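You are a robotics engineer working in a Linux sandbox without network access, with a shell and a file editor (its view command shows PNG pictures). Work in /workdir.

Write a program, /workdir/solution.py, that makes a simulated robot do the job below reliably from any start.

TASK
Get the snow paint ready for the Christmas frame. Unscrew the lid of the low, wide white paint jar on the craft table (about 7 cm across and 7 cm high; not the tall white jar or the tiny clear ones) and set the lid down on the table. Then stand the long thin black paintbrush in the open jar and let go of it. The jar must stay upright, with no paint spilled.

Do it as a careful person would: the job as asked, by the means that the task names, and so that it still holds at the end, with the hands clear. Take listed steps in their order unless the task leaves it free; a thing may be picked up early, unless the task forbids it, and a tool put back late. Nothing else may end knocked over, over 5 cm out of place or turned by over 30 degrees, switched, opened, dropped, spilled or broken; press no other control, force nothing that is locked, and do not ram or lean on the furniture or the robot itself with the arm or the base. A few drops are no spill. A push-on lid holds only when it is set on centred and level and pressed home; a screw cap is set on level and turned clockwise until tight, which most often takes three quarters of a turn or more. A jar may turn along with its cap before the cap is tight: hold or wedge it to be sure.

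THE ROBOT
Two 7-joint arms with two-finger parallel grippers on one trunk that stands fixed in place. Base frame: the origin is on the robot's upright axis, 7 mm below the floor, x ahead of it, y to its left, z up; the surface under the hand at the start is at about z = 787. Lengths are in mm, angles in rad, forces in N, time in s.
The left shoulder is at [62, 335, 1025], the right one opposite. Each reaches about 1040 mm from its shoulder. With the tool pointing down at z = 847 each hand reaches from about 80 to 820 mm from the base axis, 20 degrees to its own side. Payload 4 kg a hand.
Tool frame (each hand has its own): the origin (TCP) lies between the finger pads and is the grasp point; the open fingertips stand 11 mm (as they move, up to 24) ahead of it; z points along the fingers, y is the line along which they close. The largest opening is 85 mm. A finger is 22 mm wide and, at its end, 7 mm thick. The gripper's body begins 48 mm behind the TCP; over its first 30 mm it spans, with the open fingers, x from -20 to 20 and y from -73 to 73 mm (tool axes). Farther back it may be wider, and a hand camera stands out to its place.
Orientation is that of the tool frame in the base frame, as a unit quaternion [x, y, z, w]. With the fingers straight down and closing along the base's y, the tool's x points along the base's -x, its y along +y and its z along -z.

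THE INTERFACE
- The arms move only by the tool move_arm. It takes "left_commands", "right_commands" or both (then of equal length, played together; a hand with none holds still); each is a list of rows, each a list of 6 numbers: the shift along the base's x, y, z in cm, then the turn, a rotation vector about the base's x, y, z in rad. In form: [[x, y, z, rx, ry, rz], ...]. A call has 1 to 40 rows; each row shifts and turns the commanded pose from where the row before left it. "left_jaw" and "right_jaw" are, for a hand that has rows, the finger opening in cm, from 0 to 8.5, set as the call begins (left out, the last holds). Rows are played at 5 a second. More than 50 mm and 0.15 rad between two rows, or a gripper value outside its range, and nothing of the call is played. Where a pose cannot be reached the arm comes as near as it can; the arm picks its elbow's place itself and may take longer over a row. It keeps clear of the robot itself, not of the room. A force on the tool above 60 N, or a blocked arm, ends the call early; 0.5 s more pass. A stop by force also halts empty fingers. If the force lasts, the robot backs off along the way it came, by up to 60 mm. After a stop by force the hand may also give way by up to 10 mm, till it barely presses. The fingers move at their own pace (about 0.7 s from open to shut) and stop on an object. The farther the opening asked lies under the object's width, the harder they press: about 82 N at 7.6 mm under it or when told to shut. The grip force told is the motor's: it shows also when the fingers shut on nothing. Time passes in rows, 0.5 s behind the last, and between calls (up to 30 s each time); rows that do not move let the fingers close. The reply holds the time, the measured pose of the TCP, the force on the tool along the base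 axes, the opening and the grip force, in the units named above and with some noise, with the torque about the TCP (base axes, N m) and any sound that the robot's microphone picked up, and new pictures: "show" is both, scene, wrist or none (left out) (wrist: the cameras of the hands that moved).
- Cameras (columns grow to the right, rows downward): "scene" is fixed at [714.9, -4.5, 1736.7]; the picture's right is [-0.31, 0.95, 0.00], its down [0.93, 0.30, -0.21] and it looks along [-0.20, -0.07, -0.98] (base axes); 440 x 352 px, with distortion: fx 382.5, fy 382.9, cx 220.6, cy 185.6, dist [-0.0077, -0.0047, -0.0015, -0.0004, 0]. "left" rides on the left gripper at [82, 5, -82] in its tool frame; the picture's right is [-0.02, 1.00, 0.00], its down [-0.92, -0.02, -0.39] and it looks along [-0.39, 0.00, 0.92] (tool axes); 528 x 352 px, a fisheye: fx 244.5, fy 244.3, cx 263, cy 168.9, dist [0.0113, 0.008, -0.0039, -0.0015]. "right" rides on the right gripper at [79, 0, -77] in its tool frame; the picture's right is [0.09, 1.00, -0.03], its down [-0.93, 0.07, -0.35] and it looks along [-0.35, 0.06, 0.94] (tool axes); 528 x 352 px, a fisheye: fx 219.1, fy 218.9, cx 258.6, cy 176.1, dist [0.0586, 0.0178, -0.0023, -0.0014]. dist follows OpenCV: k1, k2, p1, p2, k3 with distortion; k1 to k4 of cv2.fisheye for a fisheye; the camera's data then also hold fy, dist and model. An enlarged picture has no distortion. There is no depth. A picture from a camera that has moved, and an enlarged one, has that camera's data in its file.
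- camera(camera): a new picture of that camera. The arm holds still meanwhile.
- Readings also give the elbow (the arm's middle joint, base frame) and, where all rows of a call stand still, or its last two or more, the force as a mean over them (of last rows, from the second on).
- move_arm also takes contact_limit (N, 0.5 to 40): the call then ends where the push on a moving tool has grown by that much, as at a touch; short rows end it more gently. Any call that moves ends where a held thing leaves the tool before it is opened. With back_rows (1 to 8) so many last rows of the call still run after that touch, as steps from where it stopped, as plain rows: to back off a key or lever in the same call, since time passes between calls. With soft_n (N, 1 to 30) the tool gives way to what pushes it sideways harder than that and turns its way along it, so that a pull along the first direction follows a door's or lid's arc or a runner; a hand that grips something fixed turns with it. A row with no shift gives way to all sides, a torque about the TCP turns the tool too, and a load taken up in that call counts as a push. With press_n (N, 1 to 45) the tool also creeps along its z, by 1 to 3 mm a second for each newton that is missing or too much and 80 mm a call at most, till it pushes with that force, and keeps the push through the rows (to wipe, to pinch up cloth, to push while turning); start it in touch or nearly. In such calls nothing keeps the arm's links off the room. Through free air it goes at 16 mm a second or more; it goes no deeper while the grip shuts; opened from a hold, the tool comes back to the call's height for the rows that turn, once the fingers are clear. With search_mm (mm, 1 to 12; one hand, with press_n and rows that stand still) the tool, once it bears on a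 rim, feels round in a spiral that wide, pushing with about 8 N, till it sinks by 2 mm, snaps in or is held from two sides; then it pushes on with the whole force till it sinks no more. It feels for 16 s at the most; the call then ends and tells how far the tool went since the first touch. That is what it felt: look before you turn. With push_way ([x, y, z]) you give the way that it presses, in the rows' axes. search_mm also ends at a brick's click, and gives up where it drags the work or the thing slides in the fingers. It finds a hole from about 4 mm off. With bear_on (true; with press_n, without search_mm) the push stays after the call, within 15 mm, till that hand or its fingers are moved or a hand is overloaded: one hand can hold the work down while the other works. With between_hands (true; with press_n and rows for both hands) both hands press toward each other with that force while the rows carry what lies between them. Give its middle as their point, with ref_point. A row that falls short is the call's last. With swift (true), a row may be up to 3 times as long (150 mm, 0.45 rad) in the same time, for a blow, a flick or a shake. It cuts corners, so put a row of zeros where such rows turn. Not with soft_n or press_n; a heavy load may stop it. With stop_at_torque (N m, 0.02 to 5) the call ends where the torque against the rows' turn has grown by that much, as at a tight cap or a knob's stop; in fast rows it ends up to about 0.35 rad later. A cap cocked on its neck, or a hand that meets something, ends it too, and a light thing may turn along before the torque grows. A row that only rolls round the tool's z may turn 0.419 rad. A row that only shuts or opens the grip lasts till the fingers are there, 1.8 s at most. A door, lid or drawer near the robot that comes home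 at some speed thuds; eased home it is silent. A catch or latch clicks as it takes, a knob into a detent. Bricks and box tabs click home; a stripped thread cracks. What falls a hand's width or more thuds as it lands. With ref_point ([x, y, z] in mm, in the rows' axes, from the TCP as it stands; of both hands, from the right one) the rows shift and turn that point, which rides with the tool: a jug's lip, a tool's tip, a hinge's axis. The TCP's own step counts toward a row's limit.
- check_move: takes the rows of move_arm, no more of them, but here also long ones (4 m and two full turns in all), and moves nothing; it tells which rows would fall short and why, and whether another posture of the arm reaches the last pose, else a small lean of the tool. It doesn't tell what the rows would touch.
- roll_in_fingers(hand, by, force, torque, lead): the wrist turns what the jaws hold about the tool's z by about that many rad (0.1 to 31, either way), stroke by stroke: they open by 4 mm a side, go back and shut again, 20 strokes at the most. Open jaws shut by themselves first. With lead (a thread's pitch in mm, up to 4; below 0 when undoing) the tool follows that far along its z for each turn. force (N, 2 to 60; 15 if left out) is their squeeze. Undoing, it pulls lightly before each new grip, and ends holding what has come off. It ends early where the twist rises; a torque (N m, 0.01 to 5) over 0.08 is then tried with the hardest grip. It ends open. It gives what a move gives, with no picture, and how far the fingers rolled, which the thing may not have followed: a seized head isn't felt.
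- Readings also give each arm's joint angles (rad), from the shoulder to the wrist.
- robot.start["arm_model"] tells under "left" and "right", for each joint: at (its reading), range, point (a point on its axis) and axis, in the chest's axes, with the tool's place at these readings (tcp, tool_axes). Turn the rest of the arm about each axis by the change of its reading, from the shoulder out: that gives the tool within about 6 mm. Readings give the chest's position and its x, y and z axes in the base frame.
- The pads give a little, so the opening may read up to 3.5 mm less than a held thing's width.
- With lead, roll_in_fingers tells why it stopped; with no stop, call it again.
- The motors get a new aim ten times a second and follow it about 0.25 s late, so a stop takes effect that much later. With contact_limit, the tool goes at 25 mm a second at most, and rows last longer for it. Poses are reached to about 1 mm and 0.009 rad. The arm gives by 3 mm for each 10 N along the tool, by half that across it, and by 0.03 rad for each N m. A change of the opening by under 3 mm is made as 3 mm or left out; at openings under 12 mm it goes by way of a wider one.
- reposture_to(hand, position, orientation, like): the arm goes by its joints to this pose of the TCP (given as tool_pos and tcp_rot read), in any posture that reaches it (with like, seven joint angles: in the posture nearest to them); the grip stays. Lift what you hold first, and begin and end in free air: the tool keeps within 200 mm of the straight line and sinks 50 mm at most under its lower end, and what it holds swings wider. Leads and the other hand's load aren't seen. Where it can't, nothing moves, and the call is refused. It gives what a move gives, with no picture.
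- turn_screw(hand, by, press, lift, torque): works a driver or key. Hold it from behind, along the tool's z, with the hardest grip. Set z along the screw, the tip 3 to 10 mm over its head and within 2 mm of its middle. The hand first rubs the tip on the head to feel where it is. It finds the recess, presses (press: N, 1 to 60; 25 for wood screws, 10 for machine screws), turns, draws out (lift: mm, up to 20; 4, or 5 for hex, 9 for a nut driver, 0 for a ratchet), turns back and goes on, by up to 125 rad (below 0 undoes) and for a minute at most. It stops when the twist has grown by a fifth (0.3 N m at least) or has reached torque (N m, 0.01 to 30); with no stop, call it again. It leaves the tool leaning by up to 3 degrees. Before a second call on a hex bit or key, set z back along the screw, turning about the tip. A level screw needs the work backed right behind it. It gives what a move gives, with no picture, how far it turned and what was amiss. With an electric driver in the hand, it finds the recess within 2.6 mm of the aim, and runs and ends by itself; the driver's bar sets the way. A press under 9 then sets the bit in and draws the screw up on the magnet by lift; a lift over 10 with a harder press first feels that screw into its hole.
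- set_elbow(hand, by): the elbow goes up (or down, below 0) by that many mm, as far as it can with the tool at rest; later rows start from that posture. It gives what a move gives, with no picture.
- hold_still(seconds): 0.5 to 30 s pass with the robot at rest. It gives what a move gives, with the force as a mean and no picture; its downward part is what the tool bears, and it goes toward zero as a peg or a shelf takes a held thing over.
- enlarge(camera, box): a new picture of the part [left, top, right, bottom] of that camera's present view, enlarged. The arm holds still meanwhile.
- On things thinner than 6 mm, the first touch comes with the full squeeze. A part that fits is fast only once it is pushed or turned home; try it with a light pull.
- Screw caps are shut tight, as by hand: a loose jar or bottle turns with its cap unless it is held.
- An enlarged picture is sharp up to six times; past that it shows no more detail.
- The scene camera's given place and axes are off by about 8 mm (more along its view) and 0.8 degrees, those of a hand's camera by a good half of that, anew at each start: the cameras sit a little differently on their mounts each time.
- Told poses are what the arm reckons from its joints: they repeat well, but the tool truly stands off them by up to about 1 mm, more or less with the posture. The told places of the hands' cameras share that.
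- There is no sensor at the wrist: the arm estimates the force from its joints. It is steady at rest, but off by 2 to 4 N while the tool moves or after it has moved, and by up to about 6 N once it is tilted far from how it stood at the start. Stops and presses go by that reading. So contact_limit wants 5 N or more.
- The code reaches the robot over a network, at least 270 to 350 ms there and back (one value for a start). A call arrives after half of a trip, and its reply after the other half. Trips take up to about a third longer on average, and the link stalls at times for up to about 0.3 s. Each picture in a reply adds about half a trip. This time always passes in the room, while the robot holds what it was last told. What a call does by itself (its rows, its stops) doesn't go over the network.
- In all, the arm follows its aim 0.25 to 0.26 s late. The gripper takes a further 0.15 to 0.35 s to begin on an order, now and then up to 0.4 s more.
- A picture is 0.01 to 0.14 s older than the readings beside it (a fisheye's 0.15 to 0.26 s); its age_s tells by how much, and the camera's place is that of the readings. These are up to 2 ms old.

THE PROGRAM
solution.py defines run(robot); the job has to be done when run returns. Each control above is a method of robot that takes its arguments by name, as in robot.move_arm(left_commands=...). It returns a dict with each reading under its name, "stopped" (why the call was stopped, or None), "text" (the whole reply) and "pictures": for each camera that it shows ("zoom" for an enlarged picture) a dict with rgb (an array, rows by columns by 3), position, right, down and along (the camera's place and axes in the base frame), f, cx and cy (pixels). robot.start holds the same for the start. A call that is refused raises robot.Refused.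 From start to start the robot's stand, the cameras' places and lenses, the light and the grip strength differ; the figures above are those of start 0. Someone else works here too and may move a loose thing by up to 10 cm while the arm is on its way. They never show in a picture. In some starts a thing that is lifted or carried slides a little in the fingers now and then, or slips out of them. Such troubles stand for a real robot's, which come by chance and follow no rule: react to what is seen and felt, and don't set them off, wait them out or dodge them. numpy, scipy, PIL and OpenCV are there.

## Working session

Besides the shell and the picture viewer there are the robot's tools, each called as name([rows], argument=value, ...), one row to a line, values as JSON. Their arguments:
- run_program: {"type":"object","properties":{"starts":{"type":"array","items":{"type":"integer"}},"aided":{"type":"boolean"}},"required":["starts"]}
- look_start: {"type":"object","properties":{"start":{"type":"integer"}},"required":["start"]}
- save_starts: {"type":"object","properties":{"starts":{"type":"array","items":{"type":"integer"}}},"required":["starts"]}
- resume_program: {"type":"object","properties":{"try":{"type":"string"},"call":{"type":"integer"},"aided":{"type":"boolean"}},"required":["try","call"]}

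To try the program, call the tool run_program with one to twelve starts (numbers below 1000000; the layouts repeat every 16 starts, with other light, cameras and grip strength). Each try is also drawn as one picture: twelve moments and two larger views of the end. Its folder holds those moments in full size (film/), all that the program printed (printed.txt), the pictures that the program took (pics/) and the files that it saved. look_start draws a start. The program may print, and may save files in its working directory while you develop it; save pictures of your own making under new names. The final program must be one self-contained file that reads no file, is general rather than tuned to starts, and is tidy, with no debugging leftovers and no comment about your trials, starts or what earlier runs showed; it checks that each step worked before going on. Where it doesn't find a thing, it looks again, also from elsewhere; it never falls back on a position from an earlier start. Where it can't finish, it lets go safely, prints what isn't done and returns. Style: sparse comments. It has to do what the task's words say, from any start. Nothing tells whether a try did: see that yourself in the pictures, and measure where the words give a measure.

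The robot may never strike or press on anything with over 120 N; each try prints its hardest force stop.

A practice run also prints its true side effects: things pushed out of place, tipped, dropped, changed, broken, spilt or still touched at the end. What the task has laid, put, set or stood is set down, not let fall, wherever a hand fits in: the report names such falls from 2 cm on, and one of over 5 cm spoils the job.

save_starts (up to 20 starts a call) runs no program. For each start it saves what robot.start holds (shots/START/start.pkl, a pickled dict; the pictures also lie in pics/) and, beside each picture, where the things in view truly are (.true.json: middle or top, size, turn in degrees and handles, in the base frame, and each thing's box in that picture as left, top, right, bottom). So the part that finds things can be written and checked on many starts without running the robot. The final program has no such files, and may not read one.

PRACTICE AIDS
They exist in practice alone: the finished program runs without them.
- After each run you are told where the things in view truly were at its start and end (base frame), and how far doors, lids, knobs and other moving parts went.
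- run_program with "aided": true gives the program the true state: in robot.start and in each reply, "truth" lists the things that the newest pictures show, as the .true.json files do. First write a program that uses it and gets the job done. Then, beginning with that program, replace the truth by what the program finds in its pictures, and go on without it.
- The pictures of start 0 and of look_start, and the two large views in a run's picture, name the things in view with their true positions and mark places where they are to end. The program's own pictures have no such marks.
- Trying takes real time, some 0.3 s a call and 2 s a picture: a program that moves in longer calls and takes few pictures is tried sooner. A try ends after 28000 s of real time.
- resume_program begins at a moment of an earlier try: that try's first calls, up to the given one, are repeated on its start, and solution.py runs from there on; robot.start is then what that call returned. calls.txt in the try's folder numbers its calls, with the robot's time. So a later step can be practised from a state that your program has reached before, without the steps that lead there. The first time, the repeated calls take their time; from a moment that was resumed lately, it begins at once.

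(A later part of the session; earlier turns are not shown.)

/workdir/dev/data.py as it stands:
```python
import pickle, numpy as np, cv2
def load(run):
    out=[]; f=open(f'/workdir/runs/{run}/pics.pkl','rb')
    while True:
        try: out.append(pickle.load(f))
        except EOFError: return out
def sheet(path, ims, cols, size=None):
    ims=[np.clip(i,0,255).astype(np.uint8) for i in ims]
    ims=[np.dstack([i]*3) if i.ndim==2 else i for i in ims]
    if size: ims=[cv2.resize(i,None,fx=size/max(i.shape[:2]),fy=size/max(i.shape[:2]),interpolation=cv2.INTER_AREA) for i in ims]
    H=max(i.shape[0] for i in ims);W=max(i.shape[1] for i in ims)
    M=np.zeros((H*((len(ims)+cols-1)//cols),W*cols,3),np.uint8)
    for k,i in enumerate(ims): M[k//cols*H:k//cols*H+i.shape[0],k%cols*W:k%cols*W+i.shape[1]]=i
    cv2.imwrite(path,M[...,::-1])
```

View /workdir/v/a.png

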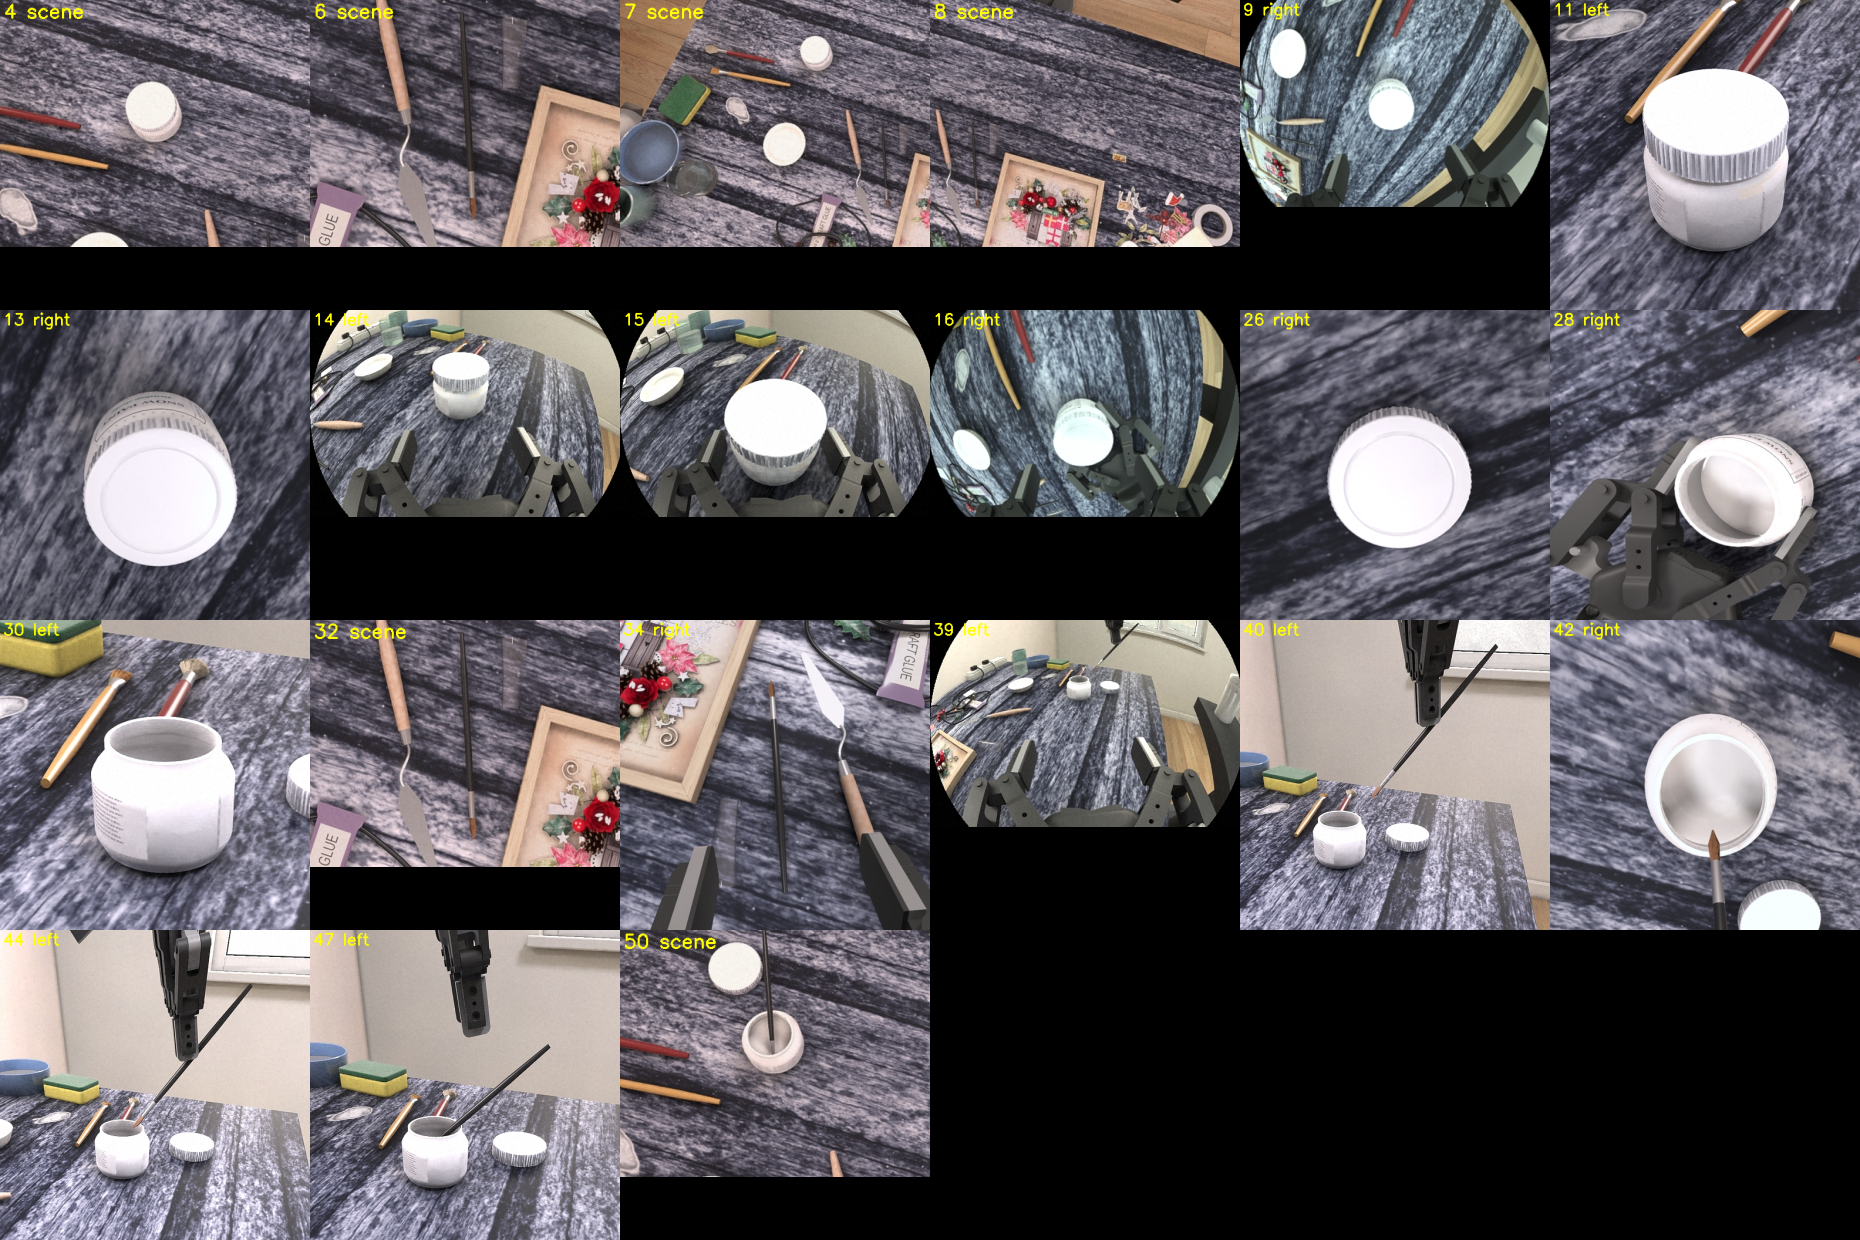

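```bash
cd /workdir; mkdir -p src; cat > src/a_head.py <<'EOF'
"""Unscrew the snow paint jar, set its lid down and stand the thin black brush in it."""
import itertools
from dataclasses import dataclass

import cv2
import numpy as np
from scipy import ndimage
from scipy.optimize import least_squares
from scipy.spatial.transform import Rotation

UP = np.array([0.0, 0.0, 1.0])
EAST, NORTH = np.eye(3)[:2]


def unit(v):
    return v / np.maximum(np.linalg.norm(v, axis=-1, keepdims=True), 1e-9)


def heading(yaw):
    return np.stack([np.cos(yaw), np.sin(yaw), np.zeros_like(yaw)], -1)


def bearing(v):
    return float(np.arctan2(v[1], v[0]))


def wrap(angle):
    return (angle + np.pi) % (2 * np.pi) - np.pi


def gap(a, b):
    return np.linalg.norm(np.asarray(a)[..., :2] - np.asarray(b)[..., :2], axis=-1)


def grid(centre, half_u, half_v, cell, u=EAST, v=NORTH):
    """Points on a plane: rows run along u, columns along v."""
    a, b = (np.arange(-int(h / cell), int(h / cell) + 1) * cell for h in (half_u, half_v))
    return centre + a[:, None, None] * u + b[None, :, None] * v


def blur(image, sigma):
    return cv2.GaussianBlur(image, (0, 0), sigma) if sigma > 0.3 else image


def peak_offset(before, at, after):
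    return 0.5 * (after - before) / np.maximum(2 * at - before - after, 1e-9)


class View:
    """A picture with its camera; `mount` is that camera's shared pose correction."""

    def __init__(self, picture, camera, mount):
        self.camera, self.mount = camera, mount
        self.rgb = np.asarray(picture["rgb"], np.float32)
        self.size = np.array(self.rgb.shape[1::-1])
        self.told_at = np.array(picture["position"], float)
        self.told_axes = np.array([picture[k] for k in ("right", "down", "along")], float)
        self.focal = np.array([picture["f"], picture.get("fy", picture["f"])], float)
        self.middle = np.array([picture["cx"], picture["cy"]], float)
        self.fisheye = picture.get("model") == "fisheye"
        self.dist = np.r_[picture.get("dist", []), np.zeros(5)][:5]

    def frame(self, mount=None):
        mount = self.mount if mount is None else mount
        return (self.told_at + mount[:3] @ self.told_axes,
                Rotation.from_rotvec(mount[3:]).as_matrix() @ self.told_axes)

    @property
    def eye(self):
        return self.frame()[0]

    def local(self, points):
        eye, axes = self.frame()
        return (points - eye) @ axes.T

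    def project(self, points):
        x, y, z = np.moveaxis(self.local(points), -1, 0)
        k = self.dist
        if self.fisheye:
            r = np.hypot(x, y) + 1e-9
            t = np.minimum(np.arctan2(r, z), 1.4)
            scale = t * np.polyval([k[3], k[2], k[1], k[0], 1], t * t) / r
            x, y, seen = x * scale, y * scale, t < 1.05
        else:
            x, y = x / np.maximum(z, 1), y / np.maximum(z, 1)
            r2 = x * x + y * y
            scale = np.polyval([k[4], k[1], k[0], 1], r2)
            x, y = (x * scale + 2 * k[2] * x * y + k[3] * (r2 + 2 * x * x),
                    y * scale + 2 * k[3] * x * y + k[2] * (r2 + 2 * y * y))
            seen = (z > 1) & (r2 < 4)
        return np.where(seen[..., None], np.stack([x, y], -1) * self.focal + self.middle, -1e4)

    def sees(self, points):
        uv = self.project(points)
        return ((uv > 3) & (uv < self.size - 4)).all(-1)

    def pixel(self, point):
        """The width of a pixel in mm at that point."""
        return np.linalg.norm(point - self.eye, axis=-1) / self.focal[0]

    def sample(self, points, smooth=0.0):
        """The colours at a 2-D array of points, smoothed over so many mm."""
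        uv = self.project(points).astype(np.float32)
        image = blur(self.rgb, smooth / self.pixel(points.mean((0, 1))))
        return cv2.remap(image, uv, None, cv2.INTER_LINEAR, borderMode=cv2.BORDER_REPLICATE)


EOF
cat > src/b_calib.py <<'EOF'
def grain_matches(views, centre, reach):
    """Match patches of the table's grain between the views' top-down projections."""
    cell, half = 2.0, 14
    span = int(reach / cell)
    points = grid(centre, 330, 450, cell)
    spots = list(itertools.product(*(range(half + span, n - half - span, 20) for n in points.shape[:2])))
    maps = []
    for view in views:
        grey = np.log(view.sample(points, 0.8).mean(-1) + 20)
        steep = unit(view.eye - points)[..., 2] > 0.4
        usable = ndimage.minimum_filter(view.sees(points) & steep, 2 * half + 1)
        maps.append((blur(grey, 0.8) - blur(grey, 3.0), usable))
    matches = []
    for a, b in itertools.combinations(range(len(views)), 2):
        found = []
        for i, j in spots:
            if not (maps[a][1][i, j] and maps[b][1][i, j]):
                continue
            patch = maps[a][0][i - half:i + half + 1, j - half:j + half + 1]
            wide = half + span
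            fit = cv2.matchTemplate(maps[b][0][i - wide:i + wide + 1, j - wide:j + wide + 1],
                                    patch, cv2.TM_CCOEFF_NORMED)
            r, c = np.unravel_index(fit.argmax(), fit.shape)
            if fit[r, c] > 0.65 and 0 < r < 2 * span and 0 < c < 2 * span:
                shift = [r - span + peak_offset(*fit[r - 1:r + 2, c]),
                         c - span + peak_offset(*fit[r, c - 1:c + 2]), 0]
                found.append((points[i, j], points[i, j] + cell * np.array(shift)))
        if len(found) >= 4:
            here, there = np.array(found).transpose(1, 0, 2)
            noise = (0.5 + 0.2 * np.maximum(views[a].pixel(here), views[b].pixel(here)))[:, None]
            matches.append((a, views[a].local(here), b, views[b].local(there), noise))
    return matches


def calibrate(views, mounts, centre, reach):
    """Correct the camera mounts in place; give the table's height and the number of agreeing patches."""
    matches = grain_matches(views, centre, reach)
    names = list(mounts)
    spread = np.concatenate([np.repeat([8, 0.014] if n == "scene" else [4, 0.007], 3) for n in names]) / 2

    def misses(x):
        frames = [v.frame(x[:-1].reshape(-1, 6)[names.index(v.camera)]) for v in views]

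        def land(k, rays):
            eye, axes = frames[k]
            rays = rays @ axes
            return eye[:2] + rays[:, :2] * (x[-1] - eye[2]) / rays[:, 2:]
        return np.concatenate([(land(a, p) - land(b, q)) / noise for a, p, b, q, noise in matches])

    if not matches:
        return centre[2], 0
    x = np.r_[np.concatenate([mounts[n] for n in names]), centre[2]]
    for scale in np.geomspace(reach / 2, 0.7, 6):
        weight = 1 / (1 + (misses(x) ** 2).sum(1, keepdims=True) / scale ** 2)
        x = least_squares(lambda y: np.r_[(misses(y) * weight).ravel(), y[:-1] / spread],
                          x, x_scale=np.r_[spread, 5], max_nfev=4).x
    for name, fix in zip(names, x[:-1].reshape(-1, 6)):
        mounts[name][:] = fix
    return x[-1], int((np.linalg.norm(misses(x), axis=1) < 1.5).sum())


def rough_table_height(views):
    """The height at which the views' top-down projections agree best."""
    def agreement(z):
        points = grid(np.array([600.0, 0.0, z]), 250, 400, 5.0)
        maps = []
        for view in views:
            grey = np.log(view.sample(points, 3.0).mean(-1) + 20)
            maps.append(np.clip(blur(grey, 1.5) - blur(grey, 7), -0.3, 0.3) * view.sees(points))
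        return sum((a * b).sum() for a, b in itertools.combinations(maps, 2))
    return float(max(np.arange(700, 870, 10), key=agreement))


EOF
cat > dev/t_cal.py <<'EOF'
import sys,time,pickle; sys.path.insert(0,'/workdir/dev')
from data import *
exec(open('/workdir/src/a_head.py').read()+open('/workdir/src/b_calib.py').read())
np.set_printoptions(precision=1,suppress=True,linewidth=200)
out={}
for s in range(1,13):
    L=load(f'013_start{s}'); M={n:np.zeros(6) for n in('scene','left','right')}
    V=[View(e['pic'],e['cam'],M[e['cam']]) for e in L]
    T=L[0]['truth']; tz=np.mean([T['snow paint jar']['foot_top_z'][0],T['snow paint jar']['centre'][2]-28.5,T['snow paint jar lid']['centre'][2]-58.5])
    t=time.time(); z0=rough_table_height(V[:3])
    z1,n1=calibrate(V[:3],M,np.array([600,0,z0]),40); z1,n1=calibrate(V[:3],M,np.array([600,0,z1]),10)
    m1={k:v.copy() for k,v in M.items()}
    vs=[V[k] for k in (0,1,2,4,9,10)]
    z2,n2=calibrate(vs,M,np.array([600,0,z1]),16);z2,n2=calibrate(vs,M,np.array([600,0,z2]),6); m2={k:v.copy() for k,v in M.items()}
    vs=[V[k] for k in (0,1,2,4,9,10,14,25,29,33,38)]
    z3,n3=calibrate(vs,M,np.array([600,0,z2]),6)
    print(s,np.array([z0,z1,z2,z3])-tz,n1,n2,n3,round(time.time()-t,1),'L',M['left'][:3],m1['left'][:3]-M['left'][:3],m2['left'][:3]-M['left'][:3],'R',M['right'][:3],m1['right'][:3]-M['right'][:3],m2['right'][:3]-M['right'][:3])
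    out[s]=(M,z3)
pickle.dump(out,open('/workdir/dev/cal.pkl','wb'))
EOF
python3 dev/t_cal.py
```

```text
1 [-0.3 -0.6  0.4  0.2] 542 1266 2391 4.1 L [-1.   5.1  1. ] [ 2.8 -2.9 -2.3] [-0.1 -0.1 -0.1] R [-2.4 -0.2  2.2] [ 2.  -1.4 -1.9] [ 0.7 -0.1  0.2]
2 [5.3 4.1 0.2 0.2] 545 1362 2608 3.9 L [ 2.8 -1.8 -5.3] [-3.7  2.  -1.2] [ 0.   0.6 -0.1] R [ 2.4 -0.8  8.8] [-0.2 -0.8 -1.6] [ 0.2 -0.2  0. ]
3 [-14.7  -1.3  -1.2  -1. ] 552 1391 2799 3.6 L [0.1 1.1 6.7] [-0.   2.  -2.5] [0.2 0.5 0.3] R [ 1.4 -3.6 -1.3] [-2.6  1.  -1.8] [-0.1 -0.1  0.3]
4 [-18.7   1.2  -0.7  -0.5] 489 1317 2709 3.7 L [ 0.9 -1.5 -4.7] [-1.   3.   2.9] [0.  0.8 0.5] R [-1.1 -3.2 -0.1] [1.1 1.9 1.7] [0.1 0.1 0.5]
5 [ 2.3 -3.5  0.  -0.9] 584 1384 2631 3.8 L [ 6.1  1.8 -3.3] [-2.8 -1.8  6.5] [-0.  -0.8 -0.5] R [ 0.5  0.8 -9.7] [-0.2 -0.7  5.2] [-0.2  0.9 -0.4]
6 [ 0.3 -7.7 -1.4 -0.5] 562 1279 2495 3.6 L [-1.6  0.6  1.7] [ 5.2  1.9 -1.5] [0.4 0.5 0.3] R [ 1.2 -1.3 -2.3] [-3.5 -0.2 -0.3] [-0.2 -0.4  0.5]
7 [ 3.3 -0.8  1.5  1.2] 475 1293 2587 3.5 L [-1.9 -1.2 -9.7] [2.4 3.4 0.3] [ 0.2  0.5 -0.2] R [ 0.2 -2.3  9.7] [ 0.   2.  -0.1] [ 0.2  0.  -0.1]
8 [15.  -6.2  0.3  0.1] 425 1164 2384 3.7 L [-3.8 -0.3 -5.3] [3.5 0.  0.3] [ 0.2 -0.1 -0.3] R [-0.3 -1.5  1.2] [-0.6  1.9  2.2] [ 0.1  0.2 -0.2]
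9 [ 8.7  4.3 -0.6 -0.2] 525 1255 2499 3.9 L [-5.  -1.3 -0. ] [ 2.   2.3 -1.1] [ 0.5  0.2 -0.3] R [ 0.  -3.7  4.2] [ 3.9  1.2 -1.6] [-0.3 -0.1 -0.1]
10 [ 9.7 14.4  0.  -0.2] 437 1134 2310 3.7 L [ 0.8 -0.8 12.3] [-3.4  0.9 -9.9] [-0.   0.5  0.1] R [-2.3  0.3  9.9] [ 4.7 -1.2 -9.5] [0.2 0.1 0.2]
11 [9.3 0.8 1.9 0.2] 541 1289 2358 4.1 L [-0.1  1.7 -8.3] [-2.2 -2.3  3.5] [-0.2 -0.8 -1.1] R [-1.4  2.8  1.8] [ 1.9 -1.2  4.1] [ 0.3  0.9 -1. ]
12 [-1.7 -2.8  1.5  1.8] 567 1345 2518 4.1 L [ 3.  -2.6  2.9] [-1.5  1.3  4.9] [ 0.4  0.2 -0.2] R [ -1.2   3.2 -16.4] [-1.2 -0.8  6.9] [ 0.3 -0.6  0.1]
```

```bash
cd /workdir && ls && ls dev src && cat src/a_head.py src/b_calib.py
```

```text
dev
pics
runs
shots
solution.py
src
start0
v
dev:
base.py
cal.pkl
data.py
e1.py
e2.py
e3.py
e4.py
e5.py
e6.py
mont.py
spy.py
t_cal.py

src:
a_head.py
b_calib.py
"""Unscrew the snow paint jar, set its lid down and stand the thin black brush in it."""
import itertools
from dataclasses import dataclass

import cv2
import numpy as np
from scipy import ndimage
from scipy.optimize import least_squares
from scipy.spatial.transform import Rotation

UP = np.array([0.0, 0.0, 1.0])
EAST, NORTH = np.eye(3)[:2]


def unit(v):
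    return v / np.maximum(np.linalg.norm(v, axis=-1, keepdims=True), 1e-9)


def heading(yaw):
    return np.stack([np.cos(yaw), np.sin(yaw), np.zeros_like(yaw)], -1)


def bearing(v):
    return float(np.arctan2(v[1], v[0]))


def wrap(angle):
    return (angle + np.pi) % (2 * np.pi) - np.pi


def gap(a, b):
    return np.linalg.norm(np.asarray(a)[..., :2] - np.asarray(b)[..., :2], axis=-1)


def grid(centre, half_u, half_v, cell, u=EAST, v=NORTH):
    """Points on a plane: rows run along u, columns along v."""
    a, b = (np.arange(-int(h / cell), int(h / cell) + 1) * cell for h in (half_u, half_v))
    return centre + a[:, None, None] * u + b[None, :, None] * v


def blur(image, sigma):
    return cv2.GaussianBlur(image, (0, 0), sigma) if sigma > 0.3 else image


def peak_offset(before, at, after):
    return 0.5 * (after - before) / np.maximum(2 * at - before - after, 1e-9)


class View:
    """A picture with its camera; `mount` is that camera's shared pose correction."""

    def __init__(self, picture, camera, mount):
        self.camera, self.mount = camera, mount
        self.rgb = np.asarray(picture["rgb"], np.float32)
        self.size = np.array(self.rgb.shape[1::-1])
        self.told_at = np.array(picture["position"], float)
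        self.told_axes = np.array([picture[k] for k in ("right", "down", "along")], float)
        self.focal = np.array([picture["f"], picture.get("fy", picture["f"])], float)
        self.middle = np.array([picture["cx"], picture["cy"]], float)
        self.fisheye = picture.get("model") == "fisheye"
        self.dist = np.r_[picture.get("dist", []), np.zeros(5)][:5]

    def frame(self, mount=None):
        mount = self.mount if mount is None else mount
        return (self.told_at + mount[:3] @ self.told_axes,
                Rotation.from_rotvec(mount[3:]).as_matrix() @ self.told_axes)

    @property
    def eye(self):
        return self.frame()[0]

    def local(self, points):
        eye, axes = self.frame()
        return (points - eye) @ axes.T

    def project(self, points):
        x, y, z = np.moveaxis(self.local(points), -1, 0)
        k = self.dist
        if self.fisheye:
            r = np.hypot(x, y) + 1e-9
            t = np.minimum(np.arctan2(r, z), 1.4)
            scale = t * np.polyval([k[3], k[2], k[1], k[0], 1], t * t) / r
            x, y, seen = x * scale, y * scale, t < 1.05
        else:
            x, y = x / np.maximum(z, 1), y / np.maximum(z, 1)
            r2 = x * x + y * y
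            scale = np.polyval([k[4], k[1], k[0], 1], r2)
            x, y = (x * scale + 2 * k[2] * x * y + k[3] * (r2 + 2 * x * x),
                    y * scale + 2 * k[3] * x * y + k[2] * (r2 + 2 * y * y))
            seen = (z > 1) & (r2 < 4)
        return np.where(seen[..., None], np.stack([x, y], -1) * self.focal + self.middle, -1e4)

    def sees(self, points):
        uv = self.project(points)
        return ((uv > 3) & (uv < self.size - 4)).all(-1)

    def pixel(self, point):
        """The width of a pixel in mm at that point."""
        return np.linalg.norm(point - self.eye, axis=-1) / self.focal[0]

    def sample(self, points, smooth=0.0):
        """The colours at a 2-D array of points, smoothed over so many mm."""
        uv = self.project(points).astype(np.float32)
        image = blur(self.rgb, smooth / self.pixel(points.mean((0, 1))))
        return cv2.remap(image, uv, None, cv2.INTER_LINEAR, borderMode=cv2.BORDER_REPLICATE)


def grain_matches(views, centre, reach):
    """Match patches of the table's grain between the views' top-down projections."""
    cell, half = 2.0, 14
    span = int(reach / cell)
    points = grid(centre, 330, 450, cell)
    spots = list(itertools.product(*(range(half + span, n - half - span, 20) for n in points.shape[:2])))
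    maps = []
    for view in views:
        grey = np.log(view.sample(points, 0.8).mean(-1) + 20)
        steep = unit(view.eye - points)[..., 2] > 0.4
        usable = ndimage.minimum_filter(view.sees(points) & steep, 2 * half + 1)
        maps.append((blur(grey, 0.8) - blur(grey, 3.0), usable))
    matches = []
    for a, b in itertools.combinations(range(len(views)), 2):
        found = []
        for i, j in spots:
            if not (maps[a][1][i, j] and maps[b][1][i, j]):
                continue
            patch = maps[a][0][i - half:i + half + 1, j - half:j + half + 1]
            wide = half + span
            fit = cv2.matchTemplate(maps[b][0][i - wide:i + wide + 1, j - wide:j + wide + 1],
                                    patch, cv2.TM_CCOEFF_NORMED)
            r, c = np.unravel_index(fit.argmax(), fit.shape)
            if fit[r, c] > 0.65 and 0 < r < 2 * span and 0 < c < 2 * span:
                shift = [r - span + peak_offset(*fit[r - 1:r + 2, c]),
                         c - span + peak_offset(*fit[r, c - 1:c + 2]), 0]
                found.append((points[i, j], points[i, j] + cell * np.array(shift)))
        if len(found) >= 4:
            here, there = np.array(found).transpose(1, 0, 2)
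            noise = (0.5 + 0.2 * np.maximum(views[a].pixel(here), views[b].pixel(here)))[:, None]
            matches.append((a, views[a].local(here), b, views[b].local(there), noise))
    return matches


def calibrate(views, mounts, centre, reach):
    """Correct the camera mounts in place; give the table's height and the number of agreeing patches."""
    matches = grain_matches(views, centre, reach)
    names = list(mounts)
    spread = np.concatenate([np.repeat([8, 0.014] if n == "scene" else [4, 0.007], 3) for n in names]) / 2

    def misses(x):
        frames = [v.frame(x[:-1].reshape(-1, 6)[names.index(v.camera)]) for v in views]

        def land(k, rays):
            eye, axes = frames[k]
            rays = rays @ axes
            return eye[:2] + rays[:, :2] * (x[-1] - eye[2]) / rays[:, 2:]
        return np.concatenate([(land(a, p) - land(b, q)) / noise for a, p, b, q, noise in matches])

    if not matches:
        return centre[2], 0
    x = np.r_[np.concatenate([mounts[n] for n in names]), centre[2]]
    for scale in np.geomspace(reach / 2, 0.7, 6):
        weight = 1 / (1 + (misses(x) ** 2).sum(1, keepdims=True) / scale ** 2)
        x = least_squares(lambda y: np.r_[(misses(y) * weight).ravel(), y[:-1] / spread],
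                          x, x_scale=np.r_[spread, 5], max_nfev=4).x
    for name, fix in zip(names, x[:-1].reshape(-1, 6)):
        mounts[name][:] = fix
    return x[-1], int((np.linalg.norm(misses(x), axis=1) < 1.5).sum())


def rough_table_height(views):
    """The height at which the views' top-down projections agree best."""
    def agreement(z):
        points = grid(np.array([600.0, 0.0, z]), 250, 400, 5.0)
        maps = []
        for view in views:
            grey = np.log(view.sample(points, 3.0).mean(-1) + 20)
            maps.append(np.clip(blur(grey, 1.5) - blur(grey, 7), -0.3, 0.3) * view.sees(points))
        return sum((a * b).sum() for a, b in itertools.combinations(maps, 2))
    return float(max(np.arange(700, 870, 10), key=agreement))
```

```bash
cd /workdir && cat dev/base.py dev/spy.py dev/e6.py dev/data.py dev/t_cal.py; df -h /workdir; nproc
```

```text
import pickle
import numpy as np
import cv2
from scipy.spatial.transform import Rotation as Rot

UP = np.array([0.0, 0.0, 1.0])
def unit(v):
    v = np.asarray(v, float)
    return v / np.linalg.norm(v, axis=-1, keepdims=True)
def heading(a):
    return np.array([np.cos(a), np.sin(a), 0.0])
def tool_axes(yaw, tilt=0.0):
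    h = heading(yaw)
    z = np.sin(tilt) * h - np.cos(tilt) * UP
    x = np.cos(tilt) * h + np.sin(tilt) * UP
    return np.column_stack([x, np.cross(z, x), z])

class Chain:
    def __init__(self, start, hand):
        m = start['arm_model'][hand]
        A = np.array(start['chest axes'], float).T; o = np.array(start['chest position'], float)
        self.q0 = np.array(m['at']); self.lim = np.array(m['range'])
        self.pts = np.array(m['point']) @ A.T + o
        self.axes = unit(np.array(m['axis']) @ A.T)
        self.tcp = A @ np.array(m['tcp']) + o
        self.rot = Rot.from_matrix(A @ np.array(m['tool_axes']).T).as_matrix()
    def fk(self, q):
        R, t = np.eye(3), np.zeros(3); P = []; Ax = []
        Rs = Rot.from_rotvec(self.axes * (np.asarray(q) - self.q0)[:, None]).as_matrix()
        for p, a, r in zip(self.pts, self.axes, Rs):
            P.append(R @ p + t); Ax.append(R @ a)
            t = t + R @ (p - r @ p); R = R @ r
        return R @ self.tcp + t, R @ self.rot, np.array(P), np.array(Ax)
    def ik(self, pos, rot, q, n=80):
        q = np.array(q, float)
        for _ in range(n):
            p, R, P, A = self.fk(q)
            e = np.r_[(pos - p) / 300, Rot.from_matrix(rot @ R.T).as_rotvec()]
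            if np.abs(e).max() < 1e-3: return q
            J = np.vstack([np.cross(A, p - P).T / 300, A.T])
            d = J.T @ np.linalg.solve(J @ J.T + 0.003 * np.eye(6), e)
            q = np.clip(q + d * min(1, 0.3 / np.abs(d).max()), self.lim[:, 0] + .05, self.lim[:, 1] - .05)
        return None

class Dev:
    def __init__(s, robot):
        s.r = robot; s.last = robot.start; s.log = []; s.truth = {}
        s.note(robot.start)
    def note(s, r):
        if 'left_tool_pos' in r: s.last = r
        t = r.get('truth')
        if t:
            for o in (t['things'] if isinstance(t, dict) else t): s.truth[o['name']] = o
        return r
    def pose(s, h):
        return np.array(s.last[h + '_tool_pos']), Rot.from_quat(s.last[h + '_tcp_rot']).as_matrix()
    def rows(s, h, pos, rot, step=40, turn=0.14):
        p, R = s.pose(h)
        d = np.zeros(3) if pos is None else np.asarray(pos, float) - p
        w = np.zeros(3) if rot is None else Rot.from_matrix(rot @ R.T).as_rotvec()
        n = max(1, int(np.ceil(max(np.linalg.norm(d) / step, np.linalg.norm(w) / turn))))
        return [[float(v) for v in np.r_[d / 10, w] / n]] * n
    def go(s, h, pos=None, rot=None, jaw=None, step=40, turn=0.14, rest=0, **kw):
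        kw[h + '_commands'] = s.rows(h, pos, rot, step, turn) + [[0.0] * 6] * rest
        if jaw is not None: kw[h + '_jaw'] = jaw / 10
        r = s.note(s.r.move_arm(**kw)); s.show(h); return r
    def show(s, h):
        r = s.last
        print(h, 't', r['time'], r[h + '_tool_pos'], 'F', r[h + '_contact_force'], 'M', r[h + '_moment'], 'open', r[h + '_opening'], r[h + '_grasp_force'], 'q', r[h + '_joint angles'], 'stop', r['stopped'])
    def repost(s, h, pos, rot, like=None):
        kw = {} if like is None else {'like': [float(v) for v in like]}
        r = s.note(s.r.reposture_to(hand=h, position=[float(v) for v in pos], orientation=[float(v) for v in Rot.from_matrix(rot).as_quat()], **kw)); s.show(h); return r
    def pic(s, cam, box=None, tag=''):
        r = s.note(s.r.camera(camera=cam) if box is None else s.r.enlarge(camera=cam, box=[int(v) for v in box]))
        p = list(r['pictures'].values())[0]
        s.log.append(dict(tag=tag, cam=cam, pic=p, state={k: v for k, v in s.last.items() if k not in ('pictures',)}, truth=dict(s.truth)))
        pickle.dump(s.log, open('log.pkl', 'wb'))
        return r
    def sweep(s, h, pos, y0, t0, y1, t1, **kw):
        p, R = s.pose(h)
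        n = int(np.ceil(max(np.linalg.norm(pos - p) / 40, np.hypot(y1 - y0, t1 - t0) / 0.14, 1)))
        rows = []
        for k in range(1, n + 1):
            R1 = tool_axes(y0 + (y1 - y0) * k / n, t0 + (t1 - t0) * k / n)
            rows.append([float(v) for v in np.r_[(pos - p) / n / 10, Rot.from_matrix(R1 @ R.T).as_rotvec()]]); R = R1
        r = s.note(s.r.move_arm(**{h + '_commands': rows}, **kw)); s.show(h); return r
    def jaw(s, h, w, rest=1):
        r = s.note(s.r.move_arm(**{h + '_commands': [[0.0] * 6] * rest, h + '_jaw': w / 10})); s.show(h); return r
    def tr(s, *names):
        for n in names:
            o = s.truth[n]; print('   ', n, o['centre'], o['yaw'], o['tilt'], o['foot_top_z'])

class Spy:
    """Development wrapper: logs calls, pictures and truth."""
    def __init__(s, robot):
        import pickle
        s._r = robot; s.start = robot.start; s.Refused = robot.Refused
        s._f = open('pics.pkl', 'wb'); s._t = open('trace.txt', 'w'); s._truth = {}; s._n = 0; s._last = robot.start; s._pk = pickle
        s._note('start', {}, robot.start)
    def _note(s, name, kw, r):
        if 'left_tool_pos' in r: s._last = r
        line = f"{s._n} {name} t={s._last['time']}"
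        for h in ('left', 'right'):
            if name != 'check_move' and (h + '_commands' in kw or kw.get('hand') == h):
                line += f" {h[0].upper()} {r[h+'_tool_pos']} F{r[h+'_contact_force']} Mz{r[h+'_moment'][2]} o{r[h+'_opening']} g{r[h+'_grasp_force']} q{[round(v,1) for v in r[h+'_joint angles']]}"
        if name in ('camera', 'enlarge'): line += f" {kw}"
        if name == 'check_move': line += ' ' + r['text'][:150].replace('\n', '|')
        if r['stopped']: line += ' STOP ' + r['stopped'][:110]
        for k in r:
            if 'sound' in k or 'heard' in k: line += f' {k}:{r[k]}'
        print(line.replace(', ', ','), file=s._t)
        for o in r.get('truth') or []:
            old = s._truth.get(o['name'])
            if old is None or max(abs(a - b) for a, b in zip(old['ref'], o['centre'])) > 1.5 or abs(old.get('yaw', 0) - o.get('yaw', 0)) > 3:
                if old is not None or 'snow' in o['name'] or 'fine' in o['name']:
                    print('      TRUTH', o['name'], o['centre'], o.get('yaw'), o.get('tilt'), o.get('foot_top_z'), file=s._t)
                ref = o['centre']
            else: ref = old['ref']
            s._truth[o['name']] = dict(o, ref=ref, n=s._n)
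        for c, p in r['pictures'].items():
            s._pk.dump(dict(n=s._n, cam=kw.get('camera', c), pic=p, truth=dict(s._truth), state={k: v for k, v in s._last.items() if k.startswith(('left', 'right', 'time'))}), s._f)
        s._f.flush(); s._t.flush()
    def say(s, *a):
        print('   #', *a, file=s._t); s._t.flush()
    def __getattr__(s, name):
        def call(**kw):
            s._n += 1
            try: r = getattr(s._r, name)(**kw)
            except s.Refused as e:
                print(s._n, name, 'REFUSED', e, file=s._t); raise
            s._note(name, kw, r)
            return r
        return call
def run(robot):
    robot = Spy(robot)
    Dev.show = lambda s, h: None
    d = Dev(robot)
    def pic(cam, box=None):
        r = d.note(robot.camera(camera=cam) if box is None else robot.enlarge(camera=cam, box=[int(v) for v in box]))
        return list(r['pictures'].values())[0]
    def zoom(cam, X, rad):
        p = pic(cam)
        v = np.array([p['right'], p['down'], p['along']]) @ (X - p['position'])
        if cam == 'scene': u = v[:2] / v[2] * p['f'] + [p['cx'], p['cy']]
        else: u = unit(v[:2]) * np.arccos(unit(v)[2]) * p['f'] + [p['cx'], p['cy']]
        h = p['f'] * rad / np.linalg.norm(v); H, W = p['rgb'].shape[:2]
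        u = np.clip(u, h, [W - h, H - h])
        try: return pic(cam, [u[0] - h, u[1] - h, u[0] + h, u[1] + h])
        except robot.Refused as e: print(e)
    tz = d.truth['snow paint jar']['foot_top_z'][0]
    jar = lambda: np.r_[d.truth['snow paint jar']['centre'][:2], tz]
    brush = lambda: (np.array(d.truth['fine paintbrush']['centre']), np.radians(d.truth['fine paintbrush']['yaw']))
    J = jar()
    zoom('scene', J, 170); zoom('scene', brush()[0], 115)
    for b in ([0, 140, 220, 352], [220, 140, 440, 352]): pic('scene', b)
    yaw = np.arctan2(J[1] - 335, J[0] - 62) - 0.25
    tilt = np.radians(72)
    d.repost('right', J + 170 * UP, tool_axes(yaw), [0.1, 0.7, -0.5, 1.3, 0.4, 1.3, -1.3])
    pic('right')
    d.repost('left', jar() + 110 * UP - 150 * heading(yaw), tool_axes(yaw, tilt), [0.8, 0.95, 0.6, 2.2, 0.6, -1.5, -0.5])
    for k in range(4):
        zoom('left', jar() + 35 * UP, 70); zoom('right', jar() + 35 * UP, 70)
        J = jar()
        d.go('left', J + 45 * UP - 90 * heading(yaw), tool_axes(yaw, tilt), step=20)
        pic('left')
        if np.linalg.norm(jar() - J) < 3:
            d.go('left', J + 30 * UP - 6 * heading(yaw), step=15, contact_limit=10)
            pic('left')
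            if np.linalg.norm(jar() - J) < 3: break
        d.go('left', J + 110 * UP - 150 * heading(yaw))
    d.jaw('left', 70); d.jaw('left', 60)
    A = 0.7
    d.go('right', J + 115 * UP, tool_axes(yaw - A)); pic('right')
    d.go('right', J + 71 * UP, step=10, contact_limit=10, jaw=78)
    for k in range(10):
        d.note(robot.move_arm(right_commands=[[0] * 6] + [[0, 0, 0.009, 0, 0, 0.14]] * 10, right_jaw=5.7))
        z0 = d.pose('right')[0][2]; pic('left')
        if k >= 3:
            d.note(robot.move_arm(right_commands=[[0, 0, 0.3, 0, 0, 0]] * 2 + [[0] * 6] * 2, left_commands=[[0] * 6] * 4))
            if d.pose('right')[0][2] - z0 > 4.3: break
            d.note(robot.move_arm(right_commands=[[0, 0, -0.3, 0, 0, 0]] * 2))
        d.note(robot.move_arm(right_commands=[[0] * 6] + [[0, 0, 0, 0, 0, -0.35]] * 4, right_jaw=7.6))
    d.go('right', J + 95 * UP, step=10)
    pic('left'); pic('right')
    S = J + 115 * heading(yaw - 1.3)
    d.go('right', S + 95 * UP, step=25)
    d.go('right', S + 35 * UP, step=20)
    pic('right')
    d.go('right', S + 10 * UP, step=2, contact_limit=6)
    d.jaw('right', 85)
    d.go('right', S + 150 * UP)
    zoom('right', S, 70); zoom('right', J + 35 * UP, 70)
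    d.jaw('left', 85)
    d.go('left', J + 45 * UP - 85 * heading(yaw), step=20)
    d.go('left', J + 120 * UP - 300 * heading(yaw - 0.2), tool_axes(yaw - 0.2, np.radians(80)))
    zoom('left', J + 35 * UP, 70); zoom('scene', brush()[0], 115)
    for attempt in range(3):
        for k in range(4):
            B, yb = brush(); tb = np.radians(40)
            R = tool_axes(yb, tb)
            G = B - 15 * heading(yb); G[2] = tz
            P = G - R @ np.array([-11, 0, 23.6])
            d.go('right', P + 100 * UP - 50 * heading(yb), R, jaw=60)
            zoom('right', B, 110)
            if np.linalg.norm(brush()[0] - B) > 2: continue
            d.go('right', P + 12 * UP, R, jaw=24, step=25); pic('right')
            if np.linalg.norm(brush()[0] - B) < 2: break
            d.go('right', P + 100 * UP - 50 * heading(yb))
        d.go('right', P - 6 * UP, R, step=1.5, contact_limit=6)
        d.jaw('right', 0)
        p0, R0 = d.pose('right'); tip = R0.T @ (B + 90 * heading(yb) - p0); ax = R0.T @ heading(yb)
        d.go('right', p0 + 30 * UP, step=10)
        pic('right')
        d.go('right', p0 + 90 * UP - 60 * heading(yb), step=20); pic('right')
        lean = np.radians(38); yaw2 = yaw + 1.4; J = jar()
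        R1 = tool_axes(yaw2, tb - np.pi / 2 + lean); a = R1 @ ax
        T = J + 4 * UP + 23 * heading(yaw2)
        d.go('right', T - 100 * a - R1 @ tip, R1, step=25, turn=0.1)
        pic('right'); zoom('left', T - 130 * a, 150)
        robot.say('expected', T - 190 * a)
        if d.last['right_opening'] > 2: break
        d.go('right', [450, -300, 1000], tool_axes(0.3, 0.3))
        zoom('scene', brush()[0], 115); zoom('scene', brush()[0], 115)
    c = brush()[0]; T = T - (c - (T - 190 * a))
    d.go('right', T - 60 * a + 8 * UP - R1 @ tip, R1, step=10); zoom('right', J + 35 * UP, 70); zoom('left', T - 100 * a, 150)
    d.go('right', T - R1 @ tip, R1, step=5, contact_limit=6); pic('right')
    d.jaw('right', 14); d.jaw('right', 50)
    d.go('right', d.pose('right')[0] + 60 * UP, step=10)
    zoom('left', T - 90 * a, 130); pic('right')
    d.go('right', [450, -300, 1020], tool_axes(0.3, 0.2))
    zoom('scene', J, 150)
    print({n: (d.truth[n]['centre'], d.truth[n]['tilt'], d.truth[n]['foot_top_z']) for n in ('fine paintbrush', 'snow paint jar', 'snow paint jar lid')})
import pickle, numpy as np, cv2
def load(run):
    out=[]; f=open(f'/workdir/runs/{run}/pics.pkl','rb')
    while True:
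        try: out.append(pickle.load(f))
        except EOFError: return out
def sheet(path, ims, cols, size=None):
    ims=[np.clip(i,0,255).astype(np.uint8) for i in ims]
    ims=[np.dstack([i]*3) if i.ndim==2 else i for i in ims]
    if size: ims=[cv2.resize(i,None,fx=size/max(i.shape[:2]),fy=size/max(i.shape[:2]),interpolation=cv2.INTER_AREA) for i in ims]
    H=max(i.shape[0] for i in ims);W=max(i.shape[1] for i in ims)
    M=np.zeros((H*((len(ims)+cols-1)//cols),W*cols,3),np.uint8)
    for k,i in enumerate(ims): M[k//cols*H:k//cols*H+i.shape[0],k%cols*W:k%cols*W+i.shape[1]]=i
    cv2.imwrite(path,M[...,::-1])
import sys,time,pickle; sys.path.insert(0,'/workdir/dev')
from data import *
exec(open('/workdir/src/a_head.py').read()+open('/workdir/src/b_calib.py').read())
np.set_printoptions(precision=1,suppress=True,linewidth=200)
out={}
for s in range(1,13):
    L=load(f'013_start{s}'); M={n:np.zeros(6) for n in('scene','left','right')}
    V=[View(e['pic'],e['cam'],M[e['cam']]) for e in L]
    T=L[0]['truth']; tz=np.mean([T['snow paint jar']['foot_top_z'][0],T['snow paint jar']['centre'][2]-28.5,T['snow paint jar lid']['centre'][2]-58.5])
    t=time.time(); z0=rough_table_height(V[:3])
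    z1,n1=calibrate(V[:3],M,np.array([600,0,z0]),40); z1,n1=calibrate(V[:3],M,np.array([600,0,z1]),10)
    m1={k:v.copy() for k,v in M.items()}
    vs=[V[k] for k in (0,1,2,4,9,10)]
    z2,n2=calibrate(vs,M,np.array([600,0,z1]),16);z2,n2=calibrate(vs,M,np.array([600,0,z2]),6); m2={k:v.copy() for k,v in M.items()}
    vs=[V[k] for k in (0,1,2,4,9,10,14,25,29,33,38)]
    z3,n3=calibrate(vs,M,np.array([600,0,z2]),6)
    print(s,np.array([z0,z1,z2,z3])-tz,n1,n2,n3,round(time.time()-t,1),'L',M['left'][:3],m1['left'][:3]-M['left'][:3],m2['left'][:3]-M['left'][:3],'R',M['right'][:3],m1['right'][:3]-M['right'][:3],m2['right'][:3]-M['right'][:3])
    out[s]=(M,z3)
pickle.dump(out,open('/workdir/dev/cal.pkl','wb'))
Filesystem      Size  Used Avail Use% Mounted on
/dev/vda        252G  2.2G   79G   3% /
2
```

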